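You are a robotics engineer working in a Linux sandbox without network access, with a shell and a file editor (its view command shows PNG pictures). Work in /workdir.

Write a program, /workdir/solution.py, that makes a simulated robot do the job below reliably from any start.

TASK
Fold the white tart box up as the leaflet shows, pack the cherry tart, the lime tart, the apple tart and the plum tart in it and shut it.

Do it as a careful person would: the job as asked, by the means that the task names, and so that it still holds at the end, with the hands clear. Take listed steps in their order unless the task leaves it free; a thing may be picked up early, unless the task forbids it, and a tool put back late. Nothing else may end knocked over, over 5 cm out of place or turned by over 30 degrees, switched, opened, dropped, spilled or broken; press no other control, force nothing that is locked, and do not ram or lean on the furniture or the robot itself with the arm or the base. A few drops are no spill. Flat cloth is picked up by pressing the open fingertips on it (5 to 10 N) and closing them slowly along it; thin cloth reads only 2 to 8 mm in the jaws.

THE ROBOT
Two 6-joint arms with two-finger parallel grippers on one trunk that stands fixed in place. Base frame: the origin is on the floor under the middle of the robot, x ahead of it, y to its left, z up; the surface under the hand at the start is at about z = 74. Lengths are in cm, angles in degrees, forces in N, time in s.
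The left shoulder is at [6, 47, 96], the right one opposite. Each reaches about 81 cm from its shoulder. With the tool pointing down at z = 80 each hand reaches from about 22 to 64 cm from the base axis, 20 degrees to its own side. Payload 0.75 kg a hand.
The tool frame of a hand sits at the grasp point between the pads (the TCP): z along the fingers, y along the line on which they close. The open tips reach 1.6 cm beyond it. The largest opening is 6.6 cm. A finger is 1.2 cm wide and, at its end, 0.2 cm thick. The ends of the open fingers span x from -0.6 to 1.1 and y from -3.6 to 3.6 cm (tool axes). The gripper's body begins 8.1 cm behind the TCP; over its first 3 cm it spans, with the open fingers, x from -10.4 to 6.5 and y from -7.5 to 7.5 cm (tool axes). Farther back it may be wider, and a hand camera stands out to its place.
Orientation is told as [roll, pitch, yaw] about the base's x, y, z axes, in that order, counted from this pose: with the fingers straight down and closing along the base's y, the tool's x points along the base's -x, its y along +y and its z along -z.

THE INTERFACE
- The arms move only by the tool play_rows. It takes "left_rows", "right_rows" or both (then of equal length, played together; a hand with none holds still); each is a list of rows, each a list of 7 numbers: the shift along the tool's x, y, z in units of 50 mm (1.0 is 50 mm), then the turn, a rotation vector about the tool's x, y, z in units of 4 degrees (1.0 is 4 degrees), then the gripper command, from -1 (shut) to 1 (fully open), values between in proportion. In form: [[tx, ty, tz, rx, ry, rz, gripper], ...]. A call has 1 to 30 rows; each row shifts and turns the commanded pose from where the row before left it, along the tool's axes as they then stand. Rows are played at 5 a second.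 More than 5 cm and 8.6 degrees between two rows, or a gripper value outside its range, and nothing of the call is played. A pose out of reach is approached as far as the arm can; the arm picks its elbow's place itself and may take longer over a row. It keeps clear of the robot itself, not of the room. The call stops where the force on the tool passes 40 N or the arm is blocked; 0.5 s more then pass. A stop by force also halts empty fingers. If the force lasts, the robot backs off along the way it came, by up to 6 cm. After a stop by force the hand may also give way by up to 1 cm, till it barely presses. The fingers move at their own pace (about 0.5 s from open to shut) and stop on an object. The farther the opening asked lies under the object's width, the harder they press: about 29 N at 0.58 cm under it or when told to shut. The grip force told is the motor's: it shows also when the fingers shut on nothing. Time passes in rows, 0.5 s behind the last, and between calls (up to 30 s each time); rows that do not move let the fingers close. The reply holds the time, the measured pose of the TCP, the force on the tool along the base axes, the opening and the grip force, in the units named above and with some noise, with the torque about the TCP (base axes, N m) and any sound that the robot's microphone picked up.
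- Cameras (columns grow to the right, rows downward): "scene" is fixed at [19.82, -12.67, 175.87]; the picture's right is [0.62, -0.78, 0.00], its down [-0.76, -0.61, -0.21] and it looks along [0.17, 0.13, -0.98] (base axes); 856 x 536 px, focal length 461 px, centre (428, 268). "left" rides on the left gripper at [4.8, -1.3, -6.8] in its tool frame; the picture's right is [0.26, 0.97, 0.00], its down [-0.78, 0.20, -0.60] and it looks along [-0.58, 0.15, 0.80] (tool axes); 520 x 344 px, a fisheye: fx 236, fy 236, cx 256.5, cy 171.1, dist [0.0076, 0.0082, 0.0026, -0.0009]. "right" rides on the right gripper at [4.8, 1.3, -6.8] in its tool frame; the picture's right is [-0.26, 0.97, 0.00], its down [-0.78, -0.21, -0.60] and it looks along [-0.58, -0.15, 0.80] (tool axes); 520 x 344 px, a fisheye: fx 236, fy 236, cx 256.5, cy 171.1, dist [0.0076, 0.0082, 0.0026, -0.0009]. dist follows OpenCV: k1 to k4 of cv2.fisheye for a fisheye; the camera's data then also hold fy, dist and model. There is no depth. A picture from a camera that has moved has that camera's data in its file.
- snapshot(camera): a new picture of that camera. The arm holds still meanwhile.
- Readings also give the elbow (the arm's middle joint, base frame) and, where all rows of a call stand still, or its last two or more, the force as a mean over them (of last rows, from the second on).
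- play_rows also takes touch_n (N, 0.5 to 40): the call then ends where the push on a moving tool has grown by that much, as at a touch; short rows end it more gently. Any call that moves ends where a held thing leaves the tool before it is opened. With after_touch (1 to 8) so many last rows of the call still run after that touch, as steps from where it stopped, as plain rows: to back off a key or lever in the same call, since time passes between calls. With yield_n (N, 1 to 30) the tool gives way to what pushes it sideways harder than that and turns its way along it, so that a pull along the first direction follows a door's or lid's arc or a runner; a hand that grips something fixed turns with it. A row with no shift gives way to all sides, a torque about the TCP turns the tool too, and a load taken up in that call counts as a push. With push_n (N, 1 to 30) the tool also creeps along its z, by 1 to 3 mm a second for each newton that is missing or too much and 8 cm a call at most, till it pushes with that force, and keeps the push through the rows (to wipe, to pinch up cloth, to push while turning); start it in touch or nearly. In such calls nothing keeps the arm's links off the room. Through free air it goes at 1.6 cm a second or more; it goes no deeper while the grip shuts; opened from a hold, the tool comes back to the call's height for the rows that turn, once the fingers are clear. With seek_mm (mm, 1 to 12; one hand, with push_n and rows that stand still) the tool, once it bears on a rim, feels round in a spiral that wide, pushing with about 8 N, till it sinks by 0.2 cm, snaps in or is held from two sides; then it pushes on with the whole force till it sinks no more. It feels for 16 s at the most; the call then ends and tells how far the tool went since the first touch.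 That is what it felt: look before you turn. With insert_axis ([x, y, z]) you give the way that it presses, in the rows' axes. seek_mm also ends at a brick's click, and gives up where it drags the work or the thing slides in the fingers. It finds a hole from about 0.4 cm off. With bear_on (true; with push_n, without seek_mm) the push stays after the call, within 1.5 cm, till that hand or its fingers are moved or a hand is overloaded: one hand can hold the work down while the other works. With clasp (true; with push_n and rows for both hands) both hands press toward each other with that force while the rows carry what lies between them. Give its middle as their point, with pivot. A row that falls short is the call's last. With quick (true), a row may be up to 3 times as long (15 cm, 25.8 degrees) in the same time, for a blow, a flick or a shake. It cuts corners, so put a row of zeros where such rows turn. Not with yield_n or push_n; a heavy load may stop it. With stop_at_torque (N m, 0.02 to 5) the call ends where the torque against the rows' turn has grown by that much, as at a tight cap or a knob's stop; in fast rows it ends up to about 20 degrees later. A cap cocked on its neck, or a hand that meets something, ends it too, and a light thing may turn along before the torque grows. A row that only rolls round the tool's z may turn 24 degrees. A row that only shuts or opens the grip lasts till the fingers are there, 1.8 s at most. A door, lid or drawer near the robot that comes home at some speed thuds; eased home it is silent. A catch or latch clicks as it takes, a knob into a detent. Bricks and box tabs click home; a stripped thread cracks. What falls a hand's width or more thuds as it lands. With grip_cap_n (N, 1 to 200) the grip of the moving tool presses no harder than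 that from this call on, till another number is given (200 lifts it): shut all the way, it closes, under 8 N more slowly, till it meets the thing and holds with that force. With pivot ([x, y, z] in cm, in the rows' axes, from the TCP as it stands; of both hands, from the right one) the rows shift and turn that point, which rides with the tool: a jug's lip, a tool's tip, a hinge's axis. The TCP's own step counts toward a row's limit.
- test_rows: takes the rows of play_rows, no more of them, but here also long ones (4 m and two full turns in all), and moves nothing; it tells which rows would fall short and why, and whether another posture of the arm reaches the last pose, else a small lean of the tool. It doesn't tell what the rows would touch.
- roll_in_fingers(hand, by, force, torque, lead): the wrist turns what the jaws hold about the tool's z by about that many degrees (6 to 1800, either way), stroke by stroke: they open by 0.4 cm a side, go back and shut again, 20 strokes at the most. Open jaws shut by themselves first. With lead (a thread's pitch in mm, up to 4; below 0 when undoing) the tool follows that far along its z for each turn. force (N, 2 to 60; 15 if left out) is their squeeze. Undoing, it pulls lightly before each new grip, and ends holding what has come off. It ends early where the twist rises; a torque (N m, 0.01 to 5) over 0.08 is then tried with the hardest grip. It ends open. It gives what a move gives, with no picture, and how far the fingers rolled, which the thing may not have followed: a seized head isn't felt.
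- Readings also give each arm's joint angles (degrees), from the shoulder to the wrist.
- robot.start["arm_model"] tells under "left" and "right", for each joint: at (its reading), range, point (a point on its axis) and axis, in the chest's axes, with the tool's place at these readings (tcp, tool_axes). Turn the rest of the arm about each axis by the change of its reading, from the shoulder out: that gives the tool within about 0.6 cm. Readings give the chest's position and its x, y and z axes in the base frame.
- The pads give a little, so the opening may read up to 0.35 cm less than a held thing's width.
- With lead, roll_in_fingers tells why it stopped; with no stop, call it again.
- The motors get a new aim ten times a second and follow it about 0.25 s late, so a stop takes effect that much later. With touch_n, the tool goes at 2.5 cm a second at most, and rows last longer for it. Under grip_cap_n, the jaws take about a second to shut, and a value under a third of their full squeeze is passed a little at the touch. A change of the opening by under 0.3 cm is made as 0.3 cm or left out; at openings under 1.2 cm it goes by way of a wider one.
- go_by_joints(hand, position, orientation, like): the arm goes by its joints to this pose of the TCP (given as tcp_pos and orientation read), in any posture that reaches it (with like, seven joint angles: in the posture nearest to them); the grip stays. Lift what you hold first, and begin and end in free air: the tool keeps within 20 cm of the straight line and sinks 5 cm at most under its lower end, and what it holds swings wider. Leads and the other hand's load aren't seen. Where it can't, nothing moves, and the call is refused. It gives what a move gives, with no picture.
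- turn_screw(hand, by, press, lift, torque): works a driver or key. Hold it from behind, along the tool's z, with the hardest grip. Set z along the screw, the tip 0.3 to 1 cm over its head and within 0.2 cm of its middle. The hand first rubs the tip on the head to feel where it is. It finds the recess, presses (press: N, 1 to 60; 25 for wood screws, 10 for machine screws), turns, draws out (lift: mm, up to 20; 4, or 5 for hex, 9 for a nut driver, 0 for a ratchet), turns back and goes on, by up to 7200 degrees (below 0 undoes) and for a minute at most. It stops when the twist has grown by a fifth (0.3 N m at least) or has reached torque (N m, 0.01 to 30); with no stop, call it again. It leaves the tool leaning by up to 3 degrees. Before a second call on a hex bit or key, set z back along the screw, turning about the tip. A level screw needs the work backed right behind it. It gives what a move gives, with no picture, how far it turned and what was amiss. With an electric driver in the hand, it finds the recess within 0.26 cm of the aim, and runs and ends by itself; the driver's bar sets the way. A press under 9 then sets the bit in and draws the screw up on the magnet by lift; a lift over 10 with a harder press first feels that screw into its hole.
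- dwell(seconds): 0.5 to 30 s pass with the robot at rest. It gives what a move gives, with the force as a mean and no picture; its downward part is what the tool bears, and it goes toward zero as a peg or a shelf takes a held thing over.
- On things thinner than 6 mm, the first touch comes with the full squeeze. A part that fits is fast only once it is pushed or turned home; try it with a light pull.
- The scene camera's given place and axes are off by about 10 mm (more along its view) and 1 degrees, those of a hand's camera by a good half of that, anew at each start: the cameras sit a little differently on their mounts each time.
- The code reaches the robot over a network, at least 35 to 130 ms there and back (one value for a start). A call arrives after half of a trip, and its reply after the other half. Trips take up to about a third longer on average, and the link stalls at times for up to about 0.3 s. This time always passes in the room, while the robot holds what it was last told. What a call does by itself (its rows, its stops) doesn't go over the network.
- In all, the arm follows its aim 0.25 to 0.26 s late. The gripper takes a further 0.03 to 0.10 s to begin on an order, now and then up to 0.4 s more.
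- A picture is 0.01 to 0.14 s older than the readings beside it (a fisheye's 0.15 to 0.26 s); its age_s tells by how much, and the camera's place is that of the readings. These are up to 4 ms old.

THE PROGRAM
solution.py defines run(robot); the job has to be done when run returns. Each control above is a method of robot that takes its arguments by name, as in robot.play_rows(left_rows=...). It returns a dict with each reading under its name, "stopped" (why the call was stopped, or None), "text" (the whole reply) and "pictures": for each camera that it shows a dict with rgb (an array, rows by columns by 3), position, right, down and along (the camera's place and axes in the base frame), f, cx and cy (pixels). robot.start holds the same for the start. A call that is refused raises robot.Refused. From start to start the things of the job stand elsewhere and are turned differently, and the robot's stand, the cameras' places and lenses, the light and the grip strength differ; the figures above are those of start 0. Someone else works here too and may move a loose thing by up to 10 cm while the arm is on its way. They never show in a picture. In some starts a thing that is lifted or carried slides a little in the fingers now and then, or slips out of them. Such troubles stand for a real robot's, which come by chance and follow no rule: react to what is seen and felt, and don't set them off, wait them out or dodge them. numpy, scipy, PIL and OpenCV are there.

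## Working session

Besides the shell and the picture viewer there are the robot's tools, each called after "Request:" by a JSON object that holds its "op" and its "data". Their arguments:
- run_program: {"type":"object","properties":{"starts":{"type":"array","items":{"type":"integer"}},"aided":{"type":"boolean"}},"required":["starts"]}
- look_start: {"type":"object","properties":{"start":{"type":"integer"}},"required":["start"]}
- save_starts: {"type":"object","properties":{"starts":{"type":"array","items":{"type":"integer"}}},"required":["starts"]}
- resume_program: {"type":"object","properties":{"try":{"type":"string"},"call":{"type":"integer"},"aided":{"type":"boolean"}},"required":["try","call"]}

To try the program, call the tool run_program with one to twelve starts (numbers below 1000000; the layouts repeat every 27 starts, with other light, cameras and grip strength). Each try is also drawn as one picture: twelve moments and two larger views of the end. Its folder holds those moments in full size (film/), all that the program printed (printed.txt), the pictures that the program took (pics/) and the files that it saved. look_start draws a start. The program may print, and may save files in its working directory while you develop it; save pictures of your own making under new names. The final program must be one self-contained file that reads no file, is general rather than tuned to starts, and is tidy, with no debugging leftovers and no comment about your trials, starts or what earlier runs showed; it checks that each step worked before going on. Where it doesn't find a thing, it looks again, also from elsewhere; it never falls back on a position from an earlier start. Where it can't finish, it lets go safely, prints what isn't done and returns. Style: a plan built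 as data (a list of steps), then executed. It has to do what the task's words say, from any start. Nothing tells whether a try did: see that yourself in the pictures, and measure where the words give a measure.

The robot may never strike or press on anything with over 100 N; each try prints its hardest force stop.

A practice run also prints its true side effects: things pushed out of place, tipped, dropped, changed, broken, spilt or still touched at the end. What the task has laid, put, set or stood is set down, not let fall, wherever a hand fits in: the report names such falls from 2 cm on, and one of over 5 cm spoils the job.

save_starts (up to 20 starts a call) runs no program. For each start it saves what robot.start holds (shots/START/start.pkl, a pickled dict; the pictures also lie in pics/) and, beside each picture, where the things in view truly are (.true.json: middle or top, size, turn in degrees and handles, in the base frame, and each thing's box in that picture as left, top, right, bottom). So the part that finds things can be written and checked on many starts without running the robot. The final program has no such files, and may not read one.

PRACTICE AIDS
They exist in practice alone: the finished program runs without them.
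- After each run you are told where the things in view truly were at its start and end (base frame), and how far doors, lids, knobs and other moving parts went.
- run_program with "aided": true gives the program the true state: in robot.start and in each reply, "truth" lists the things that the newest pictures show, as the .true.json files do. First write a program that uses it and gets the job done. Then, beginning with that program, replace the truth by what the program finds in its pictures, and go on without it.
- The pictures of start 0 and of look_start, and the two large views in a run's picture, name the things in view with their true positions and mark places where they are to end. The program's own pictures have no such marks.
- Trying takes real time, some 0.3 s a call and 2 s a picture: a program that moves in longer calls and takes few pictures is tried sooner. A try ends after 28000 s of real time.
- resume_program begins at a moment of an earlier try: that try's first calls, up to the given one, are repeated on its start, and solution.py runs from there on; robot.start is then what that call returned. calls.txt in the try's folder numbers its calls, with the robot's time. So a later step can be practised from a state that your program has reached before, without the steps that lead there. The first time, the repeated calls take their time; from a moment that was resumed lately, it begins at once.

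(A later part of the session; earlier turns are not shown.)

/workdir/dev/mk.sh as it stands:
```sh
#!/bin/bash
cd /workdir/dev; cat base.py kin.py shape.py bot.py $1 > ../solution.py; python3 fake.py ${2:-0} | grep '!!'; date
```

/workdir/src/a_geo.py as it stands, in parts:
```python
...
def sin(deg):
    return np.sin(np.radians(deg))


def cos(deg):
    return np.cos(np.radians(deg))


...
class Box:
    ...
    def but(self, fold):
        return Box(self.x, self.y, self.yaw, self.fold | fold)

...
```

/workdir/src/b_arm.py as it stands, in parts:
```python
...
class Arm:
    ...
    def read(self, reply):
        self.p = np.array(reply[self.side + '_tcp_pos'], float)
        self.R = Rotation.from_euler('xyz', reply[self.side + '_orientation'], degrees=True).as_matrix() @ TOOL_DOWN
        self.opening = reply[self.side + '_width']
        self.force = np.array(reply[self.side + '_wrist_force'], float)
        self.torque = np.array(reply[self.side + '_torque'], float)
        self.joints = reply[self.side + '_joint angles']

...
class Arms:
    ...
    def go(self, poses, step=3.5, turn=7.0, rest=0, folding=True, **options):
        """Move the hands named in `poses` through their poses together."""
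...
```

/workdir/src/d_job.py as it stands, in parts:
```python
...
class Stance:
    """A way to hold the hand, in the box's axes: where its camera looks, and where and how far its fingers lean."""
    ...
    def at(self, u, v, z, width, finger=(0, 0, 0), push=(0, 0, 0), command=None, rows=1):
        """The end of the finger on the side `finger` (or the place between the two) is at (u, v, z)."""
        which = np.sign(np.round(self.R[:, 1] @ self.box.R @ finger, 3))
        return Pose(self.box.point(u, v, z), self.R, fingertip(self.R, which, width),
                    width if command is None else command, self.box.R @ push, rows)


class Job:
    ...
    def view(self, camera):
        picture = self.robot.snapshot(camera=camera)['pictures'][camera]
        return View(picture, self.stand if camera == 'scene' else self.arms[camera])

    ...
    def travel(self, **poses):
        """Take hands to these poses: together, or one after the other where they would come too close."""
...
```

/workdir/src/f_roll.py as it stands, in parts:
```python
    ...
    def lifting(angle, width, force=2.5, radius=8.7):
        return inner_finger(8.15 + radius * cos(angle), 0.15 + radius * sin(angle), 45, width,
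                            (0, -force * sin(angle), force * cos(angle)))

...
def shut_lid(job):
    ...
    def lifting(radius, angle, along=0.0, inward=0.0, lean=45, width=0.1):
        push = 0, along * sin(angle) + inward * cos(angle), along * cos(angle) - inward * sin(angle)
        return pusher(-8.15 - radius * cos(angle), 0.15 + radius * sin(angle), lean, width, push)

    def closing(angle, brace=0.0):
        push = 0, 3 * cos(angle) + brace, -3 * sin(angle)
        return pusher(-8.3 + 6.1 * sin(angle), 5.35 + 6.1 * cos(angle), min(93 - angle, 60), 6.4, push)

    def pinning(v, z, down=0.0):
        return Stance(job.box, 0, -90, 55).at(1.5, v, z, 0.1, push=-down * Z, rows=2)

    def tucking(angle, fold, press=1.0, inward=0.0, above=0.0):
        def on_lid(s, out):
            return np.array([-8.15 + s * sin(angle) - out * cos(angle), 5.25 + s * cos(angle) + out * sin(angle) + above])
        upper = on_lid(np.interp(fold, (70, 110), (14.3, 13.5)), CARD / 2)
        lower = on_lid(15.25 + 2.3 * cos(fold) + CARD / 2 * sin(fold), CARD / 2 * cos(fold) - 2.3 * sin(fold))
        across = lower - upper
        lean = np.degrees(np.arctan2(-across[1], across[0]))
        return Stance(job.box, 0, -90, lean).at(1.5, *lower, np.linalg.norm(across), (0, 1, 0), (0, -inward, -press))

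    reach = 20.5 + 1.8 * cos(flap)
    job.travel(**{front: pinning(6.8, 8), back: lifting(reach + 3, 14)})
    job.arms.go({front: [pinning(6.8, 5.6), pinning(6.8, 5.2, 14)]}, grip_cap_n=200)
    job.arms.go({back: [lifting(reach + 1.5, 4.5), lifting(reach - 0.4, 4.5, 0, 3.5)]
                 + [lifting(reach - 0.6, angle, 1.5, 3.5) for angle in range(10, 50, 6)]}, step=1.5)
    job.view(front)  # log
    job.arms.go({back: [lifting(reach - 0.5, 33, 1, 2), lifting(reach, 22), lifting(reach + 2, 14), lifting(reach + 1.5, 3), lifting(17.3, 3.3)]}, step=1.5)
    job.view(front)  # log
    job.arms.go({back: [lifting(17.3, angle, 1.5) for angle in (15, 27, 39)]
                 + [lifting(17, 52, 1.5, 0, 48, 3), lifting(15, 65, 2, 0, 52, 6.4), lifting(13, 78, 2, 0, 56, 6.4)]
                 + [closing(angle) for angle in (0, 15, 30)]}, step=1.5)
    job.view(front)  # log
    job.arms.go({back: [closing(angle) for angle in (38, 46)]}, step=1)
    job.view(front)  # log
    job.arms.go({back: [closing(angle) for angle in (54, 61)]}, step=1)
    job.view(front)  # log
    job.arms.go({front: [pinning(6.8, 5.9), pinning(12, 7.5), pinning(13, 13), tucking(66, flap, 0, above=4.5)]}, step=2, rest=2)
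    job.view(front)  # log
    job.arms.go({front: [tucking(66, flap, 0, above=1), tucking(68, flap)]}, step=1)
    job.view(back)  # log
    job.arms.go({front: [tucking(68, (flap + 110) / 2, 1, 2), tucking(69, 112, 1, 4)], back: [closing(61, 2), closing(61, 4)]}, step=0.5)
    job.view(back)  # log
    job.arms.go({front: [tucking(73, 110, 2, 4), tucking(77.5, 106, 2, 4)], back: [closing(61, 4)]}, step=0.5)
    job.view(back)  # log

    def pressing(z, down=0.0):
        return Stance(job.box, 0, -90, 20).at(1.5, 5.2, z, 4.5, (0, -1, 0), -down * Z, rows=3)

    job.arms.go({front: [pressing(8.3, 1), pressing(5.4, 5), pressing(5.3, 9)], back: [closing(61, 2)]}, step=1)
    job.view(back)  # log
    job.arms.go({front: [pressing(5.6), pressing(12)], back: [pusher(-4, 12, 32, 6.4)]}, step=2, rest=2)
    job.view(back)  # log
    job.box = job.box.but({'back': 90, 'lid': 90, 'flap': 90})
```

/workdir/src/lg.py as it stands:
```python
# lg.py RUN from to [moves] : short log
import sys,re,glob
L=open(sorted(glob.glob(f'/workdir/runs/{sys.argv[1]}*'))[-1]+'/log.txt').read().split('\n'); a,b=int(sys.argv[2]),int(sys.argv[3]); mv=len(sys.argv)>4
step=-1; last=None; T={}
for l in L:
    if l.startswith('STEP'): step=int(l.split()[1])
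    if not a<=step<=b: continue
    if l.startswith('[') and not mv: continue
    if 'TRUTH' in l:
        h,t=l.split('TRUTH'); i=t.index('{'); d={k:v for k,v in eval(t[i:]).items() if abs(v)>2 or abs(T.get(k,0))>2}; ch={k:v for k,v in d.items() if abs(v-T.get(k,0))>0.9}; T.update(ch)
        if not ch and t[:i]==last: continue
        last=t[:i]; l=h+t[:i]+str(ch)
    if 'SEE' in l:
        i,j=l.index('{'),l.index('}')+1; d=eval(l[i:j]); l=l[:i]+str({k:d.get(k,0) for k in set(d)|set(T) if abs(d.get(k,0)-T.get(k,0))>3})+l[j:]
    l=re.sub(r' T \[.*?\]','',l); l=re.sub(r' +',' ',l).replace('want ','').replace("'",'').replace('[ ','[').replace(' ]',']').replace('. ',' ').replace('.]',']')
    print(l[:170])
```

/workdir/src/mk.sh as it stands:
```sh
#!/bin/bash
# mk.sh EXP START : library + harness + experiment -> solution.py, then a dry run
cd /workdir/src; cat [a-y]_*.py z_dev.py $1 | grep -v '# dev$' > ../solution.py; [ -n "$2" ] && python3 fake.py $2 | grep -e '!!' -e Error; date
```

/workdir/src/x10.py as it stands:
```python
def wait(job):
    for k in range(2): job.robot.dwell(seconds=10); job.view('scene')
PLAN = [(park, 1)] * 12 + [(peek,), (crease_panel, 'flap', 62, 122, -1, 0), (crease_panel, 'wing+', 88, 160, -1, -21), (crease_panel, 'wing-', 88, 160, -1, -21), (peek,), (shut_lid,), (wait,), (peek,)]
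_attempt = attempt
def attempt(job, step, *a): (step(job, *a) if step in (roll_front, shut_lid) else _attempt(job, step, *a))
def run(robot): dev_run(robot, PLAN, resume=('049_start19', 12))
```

```bash
cd /workdir && python3 src/lg.py 050 12 16; python3 src/lg.py 050 17 20 1
```

```text
STEP 12 after call 204 t=370 peek []
 !!GAP 205 [1.8 0]
 !! [right hand out of reach, approached as far as the arm can: row 2 (row 2: the arm would meet the other arm; short by 0.4 cm and 0.0 degrees)]
 RETRY a pose is out of reach
 !!GAP 206 [-1.5 9]
 !!GAP 208 [1.6 0]
 [212] left ([38.1, -0.9, 74.2], -5.0, 0) {front: 89.4, rim: 91.5, inner: 87.7, side+: 89.6, side-: 89.6, back ear+: 91.9, back ear-: 93.5}
 [213] right ([38.1, -0.9, 74.2], -5.0, 0) {front ear-: 89.6}
 SEE [38.23 -0.68 -4.69] {front ear-: 93.5, front ear+: 90.0} 0.92
STEP 13 after call 214 t=386 crease_panel [flap, 62, 122, -1, 0]
 SEE [38.29 -0.82 -4.82] {front ear-: 93.5, front ear+: 90.0} 0.95
 stroke -1 0 44
 [222] left ([38.3, -0.8, 74.1], -5.0, 0) {flap: 27.7}
 SEE [38.47 -0.75 -5.14] {front ear-: 93.5, front ear+: 90.0} 0.95
 stroke -1 0 44
 [227] left ([38.3, -0.7, 74.2], -5.0, 0) {flap: 52.6}
 SEE [38.49 -0.61 -5.13] {front ear-: 93.5, front ear+: 90.0} 0.93
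 stroke -1 0 44
 [232] left ([38.3, -0.7, 74.2], -5.0, 0) {flap: 158.3}
 [234] left ([38.4, -0.4, 74.2], -5.0, 0) {flap: 86.1}
 SEE [38.55 -0.25 -5.09] {front ear-: 93.5, front ear+: 90.0} 0.94
STEP 14 after call 235 t=426 crease_panel [wing+, 88, 160, -1, -21]
 SEE [38.52 -0.21 -5.05] {front ear-: 93.5, front ear+: 90.0} 0.98
 stroke 1 0 44
 [242] left ([38.6, -0.3, 74.2], -6.0, 0) {wing+: 6.5}
 SEE [38.74 -0.18 -5.59] {front ear-: 93.5, front ear+: 90.0} 0.97
 stroke 1 0 44
 [247] left ([38.3, -0.3, 74.2], -6.0, 0) {wing+: 32.5}
 SEE [38.47 -0.12 -6.05] {wing+: 38.5, front ear-: 93.5, front ear+: 90.0} 0.97
 stroke 1 0 44
 [252] left ([38.3, -0.3, 74.2], -6.0, 0) {wing+: 157.1}
 [254] left ([38.2, -0.2, 74.2], -6.0, 0) {wing+: 89.2}
 SEE [38.33 -0.06 -6.25] {front ear-: 93.5, front ear+: 90.0} 0.97
STEP 15 after call 255 t=464 crease_panel [wing-, 88, 160, -1, -21]
 SEE [38.31 -0.08 -6.25] {front ear-: 93.5, front ear+: 90.0} 0.96
 stroke -1 0 40
 [262] left ([38.2, -0.2, 74.2], -6.0, 0) {wing-: 22.8}
 SEE [38.35 -0.03 -6.23] {wing-: 10.0, front ear-: 93.5, front ear+: 90.0} 0.95
 stroke -1 0 40
 [267] left ([38.4, -0.1, 74.2], -6.0, 0) {wing-: 31.8}
 SEE [38.56 0.1 -6.25] {wing-: 9.5, front ear-: 93.5, front ear+: 90.0} 0.93
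 stroke -1 0 40
 [272] left ([38.6, 0.0, 74.2], -6.0, 0) {wing-: 34.0}
 SEE [38.69 0.17 -6.34] {wing-: 7.7, front ear-: 93.5, front ear+: 90.0} 0.92
 stroke -1 0 44
 [277] left ([38.6, 0.1, 74.2], -7.0, 0) {wing-: 37.1}
 SEE [38.7 0.24 -6.39] {wing-: 6.0, front ear-: 93.5, front ear+: 90.0} 0.96
 stroke -1 0 44
 [282] left ([38.9, 0.0, 74.2], -7.0, 0) {}
 SEE [39.04 0.19 -6.69] {wing-: 40.5, front ear-: 93.5, front ear+: 90.0} 0.95
 stroke -1 0 32
 [287] left ([38.9, 0.1, 74.2], -7.0, 0) {wing-: 135.8}
 [289] left ([39.5, 0.2, 74.2], -7.0, 0) {wing-: 73.9}
 SEE [39.61 0.39 -6.81] {front ear-: 93.5, front ear+: 90.0} 0.97
 stroke -1 0 32
 [294] left ([39.5, 0.2, 74.2], -7.0, 0) {wing-: 156.8}
 [296] left ([40.0, 0.3, 74.2], -7.0, 0) {wing-: 87.5}
 SEE [40.08 0.41 -6.92] {front ear-: 93.5, front ear+: 90.0} 0.97
 stroke -1 0 32
 [301] left ([40.0, 0.3, 74.2], -7.0, 0) {wing-: 160.2}
 [303] left ([40.5, 0.4, 74.2], -7.0, 0) {wing-: 93.0}
 SEE [40.6 0.59 -6.98] {front ear-: 93.5, front ear+: 90.0} 0.97
STEP 16 after call 304 t=557 peek []
 SEE [40.58 0.68 -6.72] {front ear+: 90.0} 0.87
STEP 17 after call 308 t=559 shut_lid []
[309] t=564 l [1.95 8.11 8.92] off [0.06 -0.03 -0.04] r [0.2 -0 -0.1] F [1 -1 2] w 0.0 gf 23.0
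[309] t=564 r [-1.5 -31.07 5.87] off [-0.43 0 -0.16] r [-0 0.3 -0] F [1 0 2] w 0.0 gf 25.9
[310] t=565 l [1.5 6.8 5.2] off [-0.08 0.08 0.18] r [0.5 -0.6 -0.8] F [-5 1 22] w 0.0 gf 22.5
[311] t=570 r [-1.5 -22.06 14.55] off [-0.53 0.44 0.08] r [0.4 0.3 0.5] F [-0 -1 -3] w 0.0 gf 26.6
 [312] left ([40.5, 0.4, 74.2], -7.0, 0) {front: 89.6, rim: 92.5, inner: 87.9, flap: 86.1, side+: 89.5, side-: 89.5, wing+: 89.0, wing-: 93.0, front ear-: 89.7}
[313] t=574 r [-1.5 -25.42 1.15] off [0.29 -0.74 0.1] r [-0.4 -0.1 -0.8] F [-2 -6 4] w 0.0 gf 25.9
 [314] left ([40.7, 0.8, 74.1], -7.0, 0) {front: 90.5, inner: 86.8, flap: 160.7, front ear-: 90.8}
[315] t=579 r [-1.5 -5.25 10.63] off [-0.74 0.12 -0.05] r [0 0.3 0.3] F [-4 -3 3] w 6.39 gf 0.0
 [316] left ([40.7, 0.8, 74.1], -7.0, 0) {back ear+: 91.8, back ear-: 93.3}
[317] t=580 r [-1.5 -3.91 9.59] off [-0.71 0.07 -0.33] r [-0.3 0.5 0.3] F [-0 -1 -3] w 6.39 gf 0.0
[319] t=582 r [-1.5 -2.96 8.31] off [-0.7 0.07 -0.29] r [0 0.3 0.1] F [-3 -5 1] w 6.39 gf 0.1
[321] t=585 l [1.5 6.99 13.99] off [-0.01 -0.17 0.12] r [-0 0 -0.2] F [-6 5 1] w 2.91 gf 0.1
 [322] left ([40.7, 0.8, 74.1], -7.0, 0) {front: 89.4, front ear-: 89.6}
[323] t=587 l [1.5 7.13 8.96] off [-0.15 0.09 -0.04] r [0.4 -0.2 -0.2] F [1 -1 3] w 2.91 gf 0.0
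[325] t=589 l [1.5 6.2 8.41] off [-0.8 -1.24 0.21] r [-0.5 0.2 -1] F [1 -1 2] w 2.61 gf 0.0
[325] t=589 r [-1.5 -2.96 8.31] off [-1.17 0.63 -0.12] r [-0 0.5 0.6] F [-3 -4 1] w 6.39 gf 0.0
[327] t=591 l [1.5 6.75 6.25] off [-0.94 -1.16 -0] r [0 0.1 -1.3] F [2 -2 2] w 2.61 gf 0.0
[327] t=591 r [-1.5 -2.96 8.31] off [-1.16 0.66 -0.1] r [0.1 0.5 0.6] F [-3 -4 0] w 6.39 gf 0.1
[329] t=594 l [1.5 5.2 5.3] off [-0.71 0.79 -1.65] r [1.8 0.8 -0.8] F [2 -1 2] w 4.5 gf 0.1
[329] t=594 r [-1.5 -2.96 8.31] off [-1.13 0.66 -0.06] r [0.2 0.5 0.6] F [0 0 1] w 6.39 gf 0.0
 [330] right ([40.9, 1.8, 74.2], -7.0, 0) {}
[331] t=596 l [1.5 5.2 12] off [-0.32 0.16 -0.43] r [0.2 0.2 -0.2] F [-0 -0 -3] w 4.5 gf 0.0
[331] t=596 r [-1.5 -4 12] off [-0.17 -0.25 -0.37] r [-0.3 0.3 0] F [2 4 -4] w 6.39 gf 0.0
 [332] right ([41.0, 1.7, 74.1], -7.0, 0) {}
STEP 18 after call 332 t=596 wait []
STEP 19 after call 336 t=618 peek []
[337] t=621 l [-2 10.34 14.74] off [-0.12 0.16 -0.14] r [0.1 0.3 -0.1] F [7 -6 -2] w 6.6 gf 0.0
[337] t=621 r [-2 -10.34 14.74] off [-0.07 -0.02 0.16] r [-0.1 -0.2 -0] F [2 2 -3] w 6.39 gf 0.1
 SEE [41.04 2.01 -6.53] {front ear+: 90.0} 0.74
STEP 20 after call 340 t=621
```

```bash
cd /workdir/src && python3 - <<'E'
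s=open('f_roll.py').read()
a=s.index("    reach = 20.5"); b=s.index("                 + [lifting(17, 52")
s=s[:a]+'''    def on_wing(angle, width, out=0.0):
        radius, depth = 14.6, 1.7 + out
        return Stance(job.box, 90, 90, 35 - angle).at(-7.65, -8.15 - radius * cos(angle) + depth * sin(angle),
                                                      0.15 + radius * sin(angle) + depth * cos(angle), width)

    job.travel(**{front: pinning(6.8, 8), back: on_wing(0, 3, 5)})
    job.arms.go({front: [pinning(6.8, 5.6), pinning(6.8, 5.2, 14)], back: [on_wing(0, 3)]}, step=2, rest=1)
    job.arms.go({back: [on_wing(0, 0)] * 5 + [on_wing(angle, 0) for angle in range(5, 61, 5)]}, grip_cap_n=14)
    job.view(front)  # log
    job.arms.go({back: [on_wing(52, 0), on_wing(44, 0), on_wing(38, 0)] + [on_wing(38, 2.5)] * 3 + [on_wing(38, 2.5, 4)]})
    job.view(front)  # log
    job.box = job.box.but({'back': 32})
    job.travel(**{back: lifting(24.5, 24)})
    job.arms.go({back: [lifting(22, 14), lifting(17.3, 14)] + [lifting(17.3, angle, 1.5) for angle in (27, 39)]
'''+s[b:]
open('f_roll.py','w').write(s)
s=open('x10.py').read().replace("resume=('049_start19', 12)","resume=('050_start19', 17)")
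open('x10.py','w').write(s)
E
./mk.sh x10.py 19
```

```text
!! sim time 41.79999999999999
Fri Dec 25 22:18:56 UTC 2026
```

Request:
{"op": "resume_program", "data": {"try": "050_start19", "call": 308, "aided": true}}

```text
start 19: the program ran to its end; ended at 627 s after 33 calls; force stops 0; side effects: none; picture: runs/051_start19/film.png
truly, at the start (base frame, cm): white tart box middle [46.2, 0.7, 74.1], turned 179.0 degrees; cherry tart middle [32.0, 30.9, 74.9], turned 63.0 degrees; white tart box inside top [46.2, 0.5, 74.3], turned 179.0 degrees; lime tart middle [30.0, -32.7, 74.9], turned 111.0 degrees; apple tart middle [50.0, 27.5, 74.9], turned 12.0 degrees; plum tart middle [62.6, -31.4, 74.9], turned 45.0 degrees; white tart box right back ear middle [35.3, -9.8, 74.1], turned to 0.0 degrees (shut 90.0, open 0.0); white tart box right front ear middle [35.7, 11.7, 74.1], turned to -0.0 degrees (shut 90.0, open 0.0); white tart box right lid wing middle [36.1, -20.4, 74.1], turned to 0.0 degrees (shut 90.0, open 0.0); white tart box back wall middle [46.0, -10.0, 74.1], turned to -0.0 degrees (shut 90.0, open 0.0); white tart box right side middle [35.5, 0.9, 74.1], turned to -0.0 degrees (shut 90.0, open 0.0); white tart box lid middle [45.7, -20.2, 74.1], turned to 0.0 degrees (shut 90.0, open 0.0); white tart box inner wall middle [46.6, 17.1, 74.1], turned to 0.0 degrees (shut 90.0, open 0.0); white tart box wall top middle [46.5, 14.3, 74.1], turned to -0.0 degrees (shut 90.0, open 0.0); white tart box front wall middle [46.4, 11.4, 74.1], turned to -0.0 degrees (shut 90.0, open 0.0); white tart box lid flap middle [45.5, -30.0, 74.1], turned to 0.0 degrees (shut 90.0, open 0.0)
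truly, at the end (base frame, cm): white tart box middle [40.7, 1.4, 74.1], turned 173.0 degrees; cherry tart middle [32.0, 30.9, 74.9], turned 63.0 degrees; white tart box inside top [40.7, 1.2, 74.3], turned 173.0 degrees; lime tart middle [26.7, -33.4, 74.9], turned 112.0 degrees; apple tart middle [50.0, 27.5, 74.9], turned 12.0 degrees; plum tart middle [62.6, -31.4, 74.9], turned 45.0 degrees; white tart box wall top middle [41.7, 9.1, 79.2], turned to 92.6 degrees (shut 90.0, open 0.0); white tart box front wall middle [41.8, 9.5, 76.7], turned to 89.5 degrees (shut 90.0, open 0.0); white tart box inner wall middle [41.7, 8.8, 76.7], turned to 86.6 degrees (shut 90.0, open 0.0); white tart box right front ear middle [36.5, 9.8, 76.7], turned to 89.6 degrees (shut 90.0, open 0.0); white tart box right back ear middle [34.5, -5.5, 76.7], turned to 93.2 degrees (shut 90.0, open 0.0); white tart box back wall middle [39.3, -9.2, 74.6], turned to 10.1 degrees (shut 90.0, open 0.0); white tart box left back ear middle [45.0, -7.0, 76.7], turned to 91.7 degrees (shut 90.0, open 0.0); white tart box right lid wing middle [30.4, -18.2, 78.2], turned to 89.3 degrees (shut 90.0, open 0.0); white tart box lid middle [38.0, -19.2, 76.2], turned to -1.3 degrees (shut 90.0, open 0.0); white tart box right side middle [32.6, 2.4, 76.7], turned to 89.7 degrees (shut 90.0, open 0.0)
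truly, parts that move: white tart box right back ear turns from 90 (shut) to 0 (open) degrees: 0 at the start, 0 to 93.5 on the way, 93.2 at the end; white tart box right front ear turns from 90 (shut) to 0 (open) degrees: -0 at the start, -0 to 89.6 on the way, 89.6 at the end; white tart box right lid wing turns from 90 (shut) to 0 (open) degrees: 0 at the start, 0 to 160.2 on the way, 89.3 at the end; white tart box back wall turns from 90 (shut) to 0 (open) degrees: -0 at the start, -0.1 to 46 on the way, 10.1 at the end; white tart box right side turns from 90 (shut) to 0 (open) degrees: -0 at the start, -0 to 89.7 on the way, 89.7 at the end; white tart box lid turns from 90 (shut) to 0 (open) degrees: 0 at the start, -2.6 to 12.5 on the way, -1.3 at the end; white tart box inner wall turns from 90 (shut) to 0 (open) degrees: 0 at the start, 0 to 88 on the way, 86.6 at the end; white tart box wall top turns from 90 (shut) to 0 (open) degrees: -0 at the start, -0 to 93.8 on the way, 92.6 at the end
```

```bash
cd /workdir && python3 src/lg.py 051 17 20 1
```

```text
STEP 17 after call 308 t=560 shut_lid []
[309] t=564 l [1.95 8.11 8.92] off [0.12 -0.04 0.02] r [-0.1 -0 -0.1] F [2 -0 2] w 0.0 gf 23.2
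[309] t=564 r [-7.65 -22.89 8.71] off [-0.31 -0.04 -0.16] r [-0.1 0.2 0.1] F [3 2 -3] w 3.0 gf 0.0
[310] t=565 l [1.5 6.8 5.2] off [-0.02 0.14 0.2] r [0.7 -0.9 -1.1] F [-7 2 20] w 0.0 gf 23.1
[310] t=565 r [-7.65 -22.75 1.85] off [-0.42 -0.44 -0.21] r [-0.7 0.2 -0] F [-4 -2 2] w 3.0 gf 0.1
[311] t=570 r [-7.65 -13.98 13.64] off [-0.12 -0.17 0.21] r [0.4 0.2 -0.1] F [-2 -6 -0] w 0.21 gf 14.2
 [312] left ([40.4, 0.4, 74.5], -8.0, 3) {front: 90.5, rim: 92.5, inner: 87.0, back: 46.0, lid: 12.5, flap: 86.0, side+: 89.6, side-: 89.6, wing-: 89.9, back ear-: 93.3}
[313] t=573 r [-7.65 -16.15 13.63] off [-0.28 -0.19 0.07] r [0.2 0.1 0] F [-2 -4 -0] w 2.52 gf 0.0
 [314] left ([40.4, 0.4, 74.1], -8.0, 0) {front: 89.5, rim: 93.7, back: 9.0, lid: -2.6, back ear+: 91.8}
[315] t=578 r [-1.5 -30.53 10.12] off [-0.23 -0.13 -0.19] r [-0.2 0.4 0.1] F [0 1 2] w 0.0 gf 26.1
[316] t=584 r [-1.5 -5.25 10.63] off [-0.7 0.13 -0.05] r [0.2 0.2 0.5] F [-2 -4 2] w 6.39 gf 0.1
 [317] left ([40.5, 0.4, 74.1], -8.0, 0) {lid: -1.1}
[318] t=586 r [-1.5 -3.91 9.59] off [-0.64 0.02 -0.3] r [0 0.4 0.4] F [-1 -0 -4] w 6.39 gf 0.0
[320] t=587 r [-1.5 -2.96 8.31] off [-0.69 0.04 -0.27] r [0 0.4 0.2] F [-3 -4 3] w 6.39 gf 0.1
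[322] t=591 l [1.5 6.99 13.99] off [-0.02 -0.15 -0.05] r [0.1 -0.2 -0.2] F [-7 4 0] w 2.91 gf 0.2
 [323] left ([40.4, 0.4, 74.1], -8.0, 0) {rim: 92.6}
[324] t=593 l [1.5 7.13 8.96] off [-0.13 -0.01 -0.05] r [0.4 -0.2 -0.2] F [0 -0 2] w 2.91 gf 0.1
 [325] right ([40.4, 0.4, 74.1], -8.0, 0) {front ear-: 89.6}
[326] t=594 l [1.5 6.2 8.41] off [-0.9 -1.25 0.27] r [-0.6 0.3 -0.9] F [1 -1 1] w 2.61 gf 0.0
[326] t=594 r [-1.5 -2.96 8.31] off [-1.18 0.66 -0.16] r [0.2 0.8 0.3] F [-2 -2 1] w 6.39 gf 0.0
[328] t=596 l [1.5 6.75 6.25] off [-0.98 -1.09 -0.02] r [0 0.2 -1.1] F [0 -1 2] w 2.61 gf 0.0
[328] t=596 r [-1.5 -2.96 8.31] off [-1.18 0.69 -0.15] r [0.2 0.7 0.4] F [-2 -2 2] w 6.39 gf 0.0
[330] t=599 l [1.5 5.2 5.3] off [-0.85 0.69 -1.53] r [1.7 1.1 -0.8] F [2 -1 2] w 4.5 gf 0.0
[330] t=599 r [-1.5 -2.96 8.31] off [-1.19 0.56 -0.23] r [-0.1 0.2 1] F [-1 -2 1] w 6.39 gf 0.0
 [331] right ([40.7, 1.4, 74.1], -7.0, 0) {back: 10.1}
[332] t=602 l [1.5 5.2 12] off [-0.18 -0.08 -0.4] r [0.2 0.3 -0.4] F [-1 0 -3] w 4.5 gf 0.1
[332] t=602 r [-1.5 -4 12] off [-0.33 -0.28 -0.19] r [-0.1 0.4 0.1] F [3 5 -2] w 6.39 gf 0.1
STEP 18 after call 333 t=602 wait []
STEP 19 after call 337 t=623 peek []
[338] t=627 l [-2 10.34 14.74] off [0.1 0.12 -0.33] r [0.3 0.1 0.2] F [8 -5 -0] w 6.6 gf 0.1
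[338] t=627 r [-2 -10.34 14.74] off [-0.18 -0.12 -0] r [-0.1 -0.1 0.1] F [0 -1 -2] w 6.39 gf 0.1
 SEE [40.83 1.66 -7.19] {front ear+: 90.0, wing+: 89.3} 0.79
STEP 20 after call 341 t=627
```

```bash
cd /workdir/src && python3 - <<'E'
s=open('f_roll.py').read()
s=s.replace("90, 90, 35 - angle)","90, 90, 44 - angle)").replace("range(5, 61, 5)]","range(5, 71, 5)]")
s=s.replace("[on_wing(52, 0), on_wing(44, 0), on_wing(38, 0)] + [on_wing(38, 2.5)] * 3 + [on_wing(38, 2.5, 4)]","[on_wing(angle, 0) for angle in range(63, 27, -7)] + [on_wing(28, 2.5)] * 3 + [on_wing(28, 2.5, 4)]")
s=s.replace("job.box.but({'back': 32})","job.box.but({'back': 22})").replace("job.travel(**{back: lifting(24.5, 24)})","job.travel(**{back: lifting(24, 16)})")
s=s.replace("[lifting(22, 14), lifting(17.3, 14)] + [lifting(17.3, angle, 1.5) for angle in (27, 39)]","[lifting(22.5, 3.5), lifting(17.3, 4.5)] + [lifting(17.3, angle, 1) for angle in (15, 27, 39)]")
open('f_roll.py','w').write(s)
E
./mk.sh x10.py 19
```

```text
!! sim time 43.99999999999999
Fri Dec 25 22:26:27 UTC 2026
```

Request:
{"op": "resume_program", "data": {"try": "050_start19", "call": 308, "aided": true}}

```text
start 19: the program ran to its end; ended at 630 s after 34 calls; force stops 0; side effects: none; picture: runs/052_start19/film.png
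truly, at the start (base frame, cm): white tart box middle [46.2, 0.7, 74.1], turned 179.0 degrees; cherry tart middle [32.0, 30.9, 74.9], turned 63.0 degrees; white tart box inside top [46.2, 0.5, 74.3], turned 179.0 degrees; lime tart middle [30.0, -32.7, 74.9], turned 111.0 degrees; apple tart middle [50.0, 27.5, 74.9], turned 12.0 degrees; plum tart middle [62.6, -31.4, 74.9], turned 45.0 degrees; white tart box right back ear middle [35.3, -9.8, 74.1], turned to 0.0 degrees (shut 90.0, open 0.0); white tart box right front ear middle [35.7, 11.7, 74.1], turned to -0.0 degrees (shut 90.0, open 0.0); white tart box right lid wing middle [36.1, -20.4, 74.1], turned to 0.0 degrees (shut 90.0, open 0.0); white tart box back wall middle [46.0, -10.0, 74.1], turned to -0.0 degrees (shut 90.0, open 0.0); white tart box right side middle [35.5, 0.9, 74.1], turned to -0.0 degrees (shut 90.0, open 0.0); white tart box lid middle [45.7, -20.2, 74.1], turned to 0.0 degrees (shut 90.0, open 0.0); white tart box inner wall middle [46.6, 17.1, 74.1], turned to 0.0 degrees (shut 90.0, open 0.0); white tart box wall top middle [46.5, 14.3, 74.1], turned to -0.0 degrees (shut 90.0, open 0.0); white tart box front wall middle [46.4, 11.4, 74.1], turned to -0.0 degrees (shut 90.0, open 0.0); white tart box lid flap middle [45.5, -30.0, 74.1], turned to 0.0 degrees (shut 90.0, open 0.0)
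truly, at the end (base frame, cm): white tart box middle [40.7, 3.5, 74.1], turned 172.0 degrees; cherry tart middle [32.0, 30.9, 74.9], turned 63.0 degrees; white tart box inside top [40.7, 3.3, 74.3], turned 172.0 degrees; lime tart middle [26.7, -33.4, 74.9], turned 112.0 degrees; apple tart middle [50.0, 27.5, 74.9], turned 12.0 degrees; plum tart middle [62.6, -31.4, 74.9], turned 45.0 degrees; white tart box lid middle [39.4, -6.7, 85.7], turned to 47.3 degrees (shut 90.0, open 0.0); white tart box lid flap middle [39.8, -3.5, 93.1], turned to 86.5 degrees (shut 90.0, open 0.0); white tart box right lid wing middle [32.0, -3.7, 85.7], turned to 89.7 degrees (shut 90.0, open 0.0); white tart box wall top middle [41.8, 11.2, 79.2], turned to 93.0 degrees (shut 90.0, open 0.0); white tart box left lid wing middle [47.3, -5.7, 85.7], turned to 88.9 degrees (shut 90.0, open 0.0); white tart box front wall middle [41.8, 11.6, 76.7], turned to 89.5 degrees (shut 90.0, open 0.0); white tart box inner wall middle [41.7, 10.9, 76.7], turned to 86.2 degrees (shut 90.0, open 0.0); white tart box back wall middle [39.4, -6.2, 76.1], turned to 51.1 degrees (shut 90.0, open 0.0); white tart box right back ear middle [34.4, -3.6, 76.7], turned to 89.5 degrees (shut 90.0, open 0.0); white tart box left back ear middle [44.9, -5.0, 76.7], turned to 89.0 degrees (shut 90.0, open 0.0)
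truly, parts that move: white tart box right back ear turns from 90 (shut) to 0 (open) degrees: 0 at the start, 0 to 93.3 on the way, 89.5 at the end; white tart box right front ear turns from 90 (shut) to 0 (open) degrees: -0 at the start, -0 to 90.8 on the way, 90 at the end; white tart box right lid wing turns from 90 (shut) to 0 (open) degrees: 0 at the start, 0 to 93 on the way, 89.7 at the end; white tart box back wall turns from 90 (shut) to 0 (open) degrees: -0 at the start, -0 to 90.6 on the way, 51.1 at the end; white tart box right side turns from 90 (shut) to 0 (open) degrees: -0 at the start, -0 to 89.8 on the way, 89.8 at the end; white tart box lid turns from 90 (shut) to 0 (open) degrees: 0 at the start, -1.2 to 83.8 on the way, 47.3 at the end; white tart box inner wall turns from 90 (shut) to 0 (open) degrees: 0 at the start, 0 to 88 on the way, 86.2 at the end; white tart box wall top turns from 90 (shut) to 0 (open) degrees: -0 at the start, -0 to 94.6 on the way, 93 at the end
```

```bash
cd /workdir && python3 src/lg.py 052 17 20 1
```

```text
STEP 17 after call 308 t=560 shut_lid []
[309] t=564 l [1.95 8.11 8.92] off [0.01 -0.01 -0.13] r [0.2 0.2 -0.2] F [0 0 2] w 0.0 gf 23.2
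[309] t=564 r [-7.65 -23.18 8.66] off [-0.55 -0.2 0.01] r [-0.2 -0.1 0] F [2 2 -2] w 3.0 gf 0.0
[310] t=565 l [1.5 6.8 5.2] off [-0.04 0.09 0.19] r [0.4 -0.8 -0.8] F [-4 1 20] w 0.0 gf 23.1
[310] t=565 r [-7.65 -22.75 1.85] off [-0.22 -0.22 -0.04] r [-0 -0.2 0.3] F [-3 -1 3] w 3.0 gf 0.1
[311] t=571 r [-7.65 -11.55 14.45] off [-0.1 -0.12 0.23] r [0.5 0.2 -0] F [-3 -8 -1] w 0.21 gf 13.7
 [312] left ([40.4, 0.5, 74.5], -8.0, 3) {front: 90.5, rim: 92.5, inner: 87.0, lid: 12.5, flap: 86.0, side+: 89.6, side-: 89.6, wing-: 89.9, front ear-: 90.8, back ear-: 
[313] t=575 r [-7.65 -18.37 12.04] off [-0.29 -0.16 0.18] r [0.1 0.1 0.1] F [1 -1 -4] w 2.52 gf 0.0
 [314] left ([40.4, 0.4, 74.1], -8.0, 0) {front: 89.5, rim: 93.7, lid: -1.2, front ear-: 89.6}
[315] t=579 r [-1.5 -31.22 6.77] off [-0.47 -0.24 0.07] r [-0.2 0.7 -0.3] F [-0 0 2] w 0.0 gf 26.5
[317] t=587 r [-1.5 -5.25 10.63] off [-0.16 -0.19 -0.04] r [0.2 0.2 0] F [-3 -5 4] w 6.39 gf 0.1
 [318] left ([40.5, 0.5, 74.2], -8.0, 0) {inner: 85.8, back: 90.6, lid: 27.6, back ear+: 91.8}
[319] t=588 r [-1.5 -3.91 9.59] off [-0.14 -0.16 -0.11] r [0.1 0.3 -0.3] F [1 -2 -2] w 6.39 gf 0.0
 [320] left ([40.5, 0.5, 74.1], -8.0, 0) {lid: 45.0}
[321] t=589 r [-1.5 -2.96 8.31] off [-0.12 -0.2 -0.02] r [-0.1 0.2 -0.2] F [-3 -6 2] w 6.39 gf 0.0
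 [322] left ([40.5, 0.5, 74.1], -8.0, 0) {lid: 60.2}
[323] t=593 l [1.5 6.99 13.99] off [-0.08 -0.08 0.09] r [-0.2 -0.1 -0.1] F [-7 4 0] w 2.91 gf 0.0
 [324] left ([40.4, 0.7, 74.1], -8.0, 0) {wing+: 88.9}
[325] t=595 l [1.5 7.13 8.96] off [-0.01 0.12 0.07] r [0.3 -0.4 -0.1] F [0 -1 3] w 2.91 gf 0.7
 [326] right ([40.4, 0.6, 74.1], -8.0, 0) {lid: 67.6}
[327] t=597 l [1.5 6.2 8.41] off [-0.3 -0.62 0.38] r [-0.8 0.1 -0] F [2 0 3] w 2.67 gf 0.9
[327] t=597 r [-1.5 -2.96 8.31] off [-0.89 0.5 0.01] r [0.1 0.5 0.3] F [-0 -2 1] w 6.42 gf 1.3
 [328] right ([40.1, 0.8, 74.2], -9.0, 0) {lid: 66.1, flap: 124.5}
[329] t=599 l [1.5 6.75 6.25] off [-0.55 -0.69 0.04] r [-0.1 0.1 -0.5] F [2 -0 3] w 2.52 gf 2.1
[329] t=599 r [-1.5 -2.96 8.31] off [-0.97 0.58 0.02] r [0.2 0.5 0.3] F [-1 -1 2] w 6.42 gf 0.4
 [330] right ([40.0, 0.9, 74.1], -9.0, 0) {lid: 76.8, flap: 128.9}
[331] t=602 l [1.5 5.2 5.3] off [-0.04 0.02 1.48] r [-0.3 -0.5 -0.2] F [-6 7 28] w 4.47 gf 0.1
[331] t=602 r [-1.5 -2.96 8.31] off [-1.02 0.53 -0.04] r [-0 -0.1 0.9] F [-1 -1 1] w 6.39 gf 0.2
 [332] right ([40.6, 1.8, 74.1], -8.0, 0) {front: 90.5, lid: 83.8, flap: 95.1}
[333] t=604 l [1.5 5.2 12] off [-0.09 -0.01 -0.39] r [0.1 0.1 -0.5] F [-1 1 -3] w 4.5 gf 0.0
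[333] t=604 r [-1.5 -4 12] off [-0.47 -0.25 -0.16] r [-0.3 0.2 -0.2] F [3 4 -3] w 6.39 gf 0.0
 [334] right ([40.9, 3.1, 74.1], -7.0, 0) {front: 89.5, back: 84.3, lid: 67.0, flap: 86.5, back ear-: 91.3}
STEP 18 after call 334 t=604 wait []
 [336] scene ([40.9, 3.1, 74.1], -7.0, 0) {lid: 65.8}
 [338] scene ([40.9, 3.1, 74.1], -7.0, 0) {back ear-: 90.3}
STEP 19 after call 338 t=626 peek []
[339] t=630 l [-2 11 13] off [0.22 0.16 0.02] r [-0.2 -0.3 0.2] F [2 -1 2] w 6.6 gf 0.1
[339] t=630 r [-2 -10.34 14.74] off [-0.01 -0.07 0.32] r [0 0 -0] F [-0 -2 -1] w 6.39 gf 0.0
 [340] left ([40.7, 3.5, 74.1], -8.0, 0) {back: 51.1, lid: 47.3, back ear+: 89.0}
 SEE [41.02 2.5 -7.43] {front ear+: 90.0, back: 83.5, lid: 65.4} 0.19
STEP 20 after call 342 t=630
```

```bash
cd /workdir/src && python3 - <<'E'
s=open('f_roll.py').read()
s=s.replace("push = 0, 3 * cos(angle) + brace, -3 * sin(angle)","push = 0, 1.5 * cos(angle), -1.5 * sin(angle)").replace("def closing(angle, brace=0.0)","def closing(angle)")
s=s.replace("[tucking(68, (flap + 110) / 2, 1, 2), tucking(69, 112, 1, 4)], back: [closing(61, 2), closing(61, 4)]}","[tucking(68, (flap + 110) / 2), tucking(69, 110)]}")
s=s.replace("[tucking(73, 110, 2, 4), tucking(77.5, 106, 2, 4)], back: [closing(61, 4)]}","[tucking(73, 110), tucking(78.5, 106)]}")
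s=s.replace("Stance(job.box, 0, -90, 20).at(1.5, 5.2, z, 4.5,","Stance(job.box, 0, -90, 28).at(1.5, 5.2, z, 6.4,")
s=s.replace("[pressing(8.3, 1), pressing(5.4, 5), pressing(5.3, 9)], back: [closing(61, 2)]}","[pressing(8.0, 1), pressing(5.4, 3), pressing(5.3, 8)]}")
open('f_roll.py','w').write(s)
s=open('x10.py').read().replace("(wait,), (peek,)]","(wait,)]")
open('x10.py','w').write(s)
E
./mk.sh x10.py 19
```

```text
!! sim time 40.4
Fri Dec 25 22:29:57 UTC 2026
```

Request:
{"op": "resume_program", "data": {"try": "050_start19", "call": 308, "aided": true}}

```text
start 19: the program ran to its end; ended at 602 s after 23 calls; force stops 1, the hardest at 40 N; side effects: tart box roll is still touched; tart box lid is still touched; tart box flap is still touched; picture: runs/053_start19/film.png
truly, at the start (base frame, cm): white tart box middle [46.2, 0.7, 74.1], turned 179.0 degrees; cherry tart middle [32.0, 30.9, 74.9], turned 63.0 degrees; white tart box inside top [46.2, 0.5, 74.3], turned 179.0 degrees; lime tart middle [30.0, -32.7, 74.9], turned 111.0 degrees; apple tart middle [50.0, 27.5, 74.9], turned 12.0 degrees; plum tart middle [62.6, -31.4, 74.9], turned 45.0 degrees; white tart box right back ear middle [35.3, -9.8, 74.1], turned to 0.0 degrees (shut 90.0, open 0.0); white tart box right front ear middle [35.7, 11.7, 74.1], turned to -0.0 degrees (shut 90.0, open 0.0); white tart box right lid wing middle [36.1, -20.4, 74.1], turned to 0.0 degrees (shut 90.0, open 0.0); white tart box back wall middle [46.0, -10.0, 74.1], turned to -0.0 degrees (shut 90.0, open 0.0); white tart box right side middle [35.5, 0.9, 74.1], turned to -0.0 degrees (shut 90.0, open 0.0); white tart box lid middle [45.7, -20.2, 74.1], turned to 0.0 degrees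 (shut 90.0, open 0.0); white tart box inner wall middle [46.6, 17.1, 74.1], turned to 0.0 degrees (shut 90.0, open 0.0); white tart box wall top middle [46.5, 14.3, 74.1], turned to -0.0 degrees (shut 90.0, open 0.0); white tart box front wall middle [46.4, 11.4, 74.1], turned to -0.0 degrees (shut 90.0, open 0.0); white tart box lid flap middle [45.5, -30.0, 74.1], turned to 0.0 degrees (shut 90.0, open 0.0)
truly, at the end (base frame, cm): white tart box middle [41.0, 3.0, 74.1], turned 172.0 degrees; cherry tart middle [32.0, 30.9, 74.9], turned 63.0 degrees; lime tart middle [26.7, -33.4, 74.9], turned 112.0 degrees; apple tart middle [50.0, 27.5, 74.9], turned 12.0 degrees; plum tart middle [62.6, -31.4, 74.9], turned 45.0 degrees; white tart box lid flap middle [42.0, 9.7, 81.9], turned to 87.3 degrees (shut 90.0, open 0.0); white tart box wall top middle [42.1, 10.7, 79.2], turned to 93.3 degrees (shut 90.0, open 0.0); white tart box back wall middle [39.9, -5.3, 76.7], turned to 85.9 degrees (shut 90.0, open 0.0); white tart box inner wall middle [42.1, 10.3, 76.7], turned to 85.8 degrees (shut 90.0, open 0.0); white tart box right back ear middle [34.7, -4.0, 76.7], turned to 89.3 degrees (shut 90.0, open 0.0); white tart box front wall middle [42.2, 11.1, 76.7], turned to 90.5 degrees (shut 90.0, open 0.0); white tart box lid middle [40.9, 1.8, 81.5], turned to 76.6 degrees (shut 90.0, open 0.0); white tart box right lid wing middle [33.3, 3.8, 79.8], turned to 89.6 degrees (shut 90.0, open 0.0); white tart box right side middle [32.9, 4.1, 76.7], turned to 89.8 degrees (shut 90.0, open 0.0); tart box leaflet middle [72.4, 4.2, 87.3], turned -93.0 degrees; press spindle middle [47.8, 42.0, 78.3], turned -90.0 degrees
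truly, parts that move: white tart box right back ear turns from 90 (shut) to 0 (open) degrees: 0 at the start, 0 to 93.3 on the way, 89.3 at the end; white tart box right front ear turns from 90 (shut) to 0 (open) degrees: -0 at the start, -0 to 90.8 on the way, 89.9 at the end; white tart box right lid wing turns from 90 (shut) to 0 (open) degrees: 0 at the start, 0 to 93 on the way, 89.6 at the end; white tart box back wall turns from 90 (shut) to 0 (open) degrees: -0 at the start, -0 to 90.6 on the way, 85.9 at the end; white tart box right side turns from 90 (shut) to 0 (open) degrees: -0 at the start, -0 to 89.8 on the way, 89.8 at the end; white tart box lid turns from 90 (shut) to 0 (open) degrees: 0 at the start, -1.3 to 79.7 on the way, 76.6 at the end; white tart box inner wall turns from 90 (shut) to 0 (open) degrees: 0 at the start, 0 to 88 on the way, 85.8 at the end; white tart box wall top turns from 90 (shut) to 0 (open) degrees: -0 at the start, -0 to 94.6 on the way, 93.3 at the end
FAILED stopped in row 10 (left hand): the force on the tool passed its limit at 40 N (the readings are from after the stop); the commanded pose is now the measured one
```

```bash
cd /workdir && python3 src/lg.py 053 17 20 1 | tail -22
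```

```text
 [312] left ([40.4, 0.5, 74.5], -8.0, 3) {front: 90.5, rim: 92.5, inner: 87.0, lid: 12.5, flap: 86.0, side+: 89.6, side-: 89.6, wing-: 90.0, front ear-: 90.8, back ear-: 
[313] t=575 r [-7.65 -18.37 12.04] off [-0.31 -0.18 0.16] r [0.3 0 0] F [1 -1 -4] w 2.52 gf 0.0
 [314] left ([40.4, 0.4, 74.1], -8.0, 0) {front: 89.5, rim: 93.7, lid: -1.3, front ear-: 89.6}
[315] t=579 r [-1.5 -31.22 6.77] off [-0.43 -0.19 0.15] r [-0.1 0.7 -0.1] F [1 0 2] w 0.0 gf 26.5
[317] t=587 r [-1.5 -5.25 10.63] off [0.07 -0.32 -0.02] r [0 0.4 -0.3] F [-3 -5 4] w 6.39 gf 0.1
 [318] left ([40.5, 0.5, 74.2], -8.0, 0) {inner: 85.8, back: 90.6, lid: 26.3, wing+: 89.0, back ear+: 91.8}
[319] t=588 r [-1.5 -3.91 9.59] off [0.09 -0.26 -0.08] r [0.1 0.4 -0.5] F [1 -2 -3] w 6.39 gf 0.1
 [320] left ([40.5, 0.5, 74.1], -8.0, 0) {lid: 44.1}
[321] t=589 r [-1.5 -2.96 8.31] off [0.1 -0.28 0.14] r [0.1 0 -0.4] F [-3 -7 2] w 6.39 gf 0.0
 [322] left ([40.5, 0.5, 74.1], -8.0, 0) {lid: 58.2}
[323] t=593 l [1.5 6.99 13.99] off [-0.1 -0.08 0.05] r [-0.1 -0.3 -0.2] F [-7 4 0] w 2.91 gf 0.0
 [324] left ([40.4, 0.7, 74.1], -8.0, 0) {}
[325] t=595 l [1.5 7.13 8.96] off [-0.02 0.11 0.11] r [0.2 -0.3 -0.1] F [1 -0 3] w 2.91 gf 0.5
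 [326] right ([40.3, 0.6, 74.1], -8.0, 0) {lid: 67.5}
[327] t=597 l [1.5 6.28 8.42] off [0.16 0.31 -0] r [0.4 -0.4 0.3] F [1 0 3] w 2.61 gf 0.2
 [328] right ([40.3, 0.4, 74.1], -8.0, 0) {lid: 69.6, flap: 97.4}
[329] t=599 l [1.5 6.76 5.99] off [0.05 0.18 -0.1] r [0.3 -0.3 0.2] F [-0 -1 3] w 2.61 gf 0.7
 [330] right ([40.2, 0.4, 74.1], -8.0, 0) {lid: 79.7}
 !! [stopped in row 10 (left hand): the force on the tool passed its limit at 40 N (the readings are from after the stop); the commanded pose is now the measured one]
[331] t=602 l [1.5 5.2 5.3] off [0.49 -0.84 3.44] r [-2.3 -1.5 0.4] F [-1 2 4] w 6.42 gf 0.1
FAILED stopped in row 10 (left hand): the force on the tool passed its limit at 40 N (the readings are from after the stop); the commanded pose is now the measured one
```

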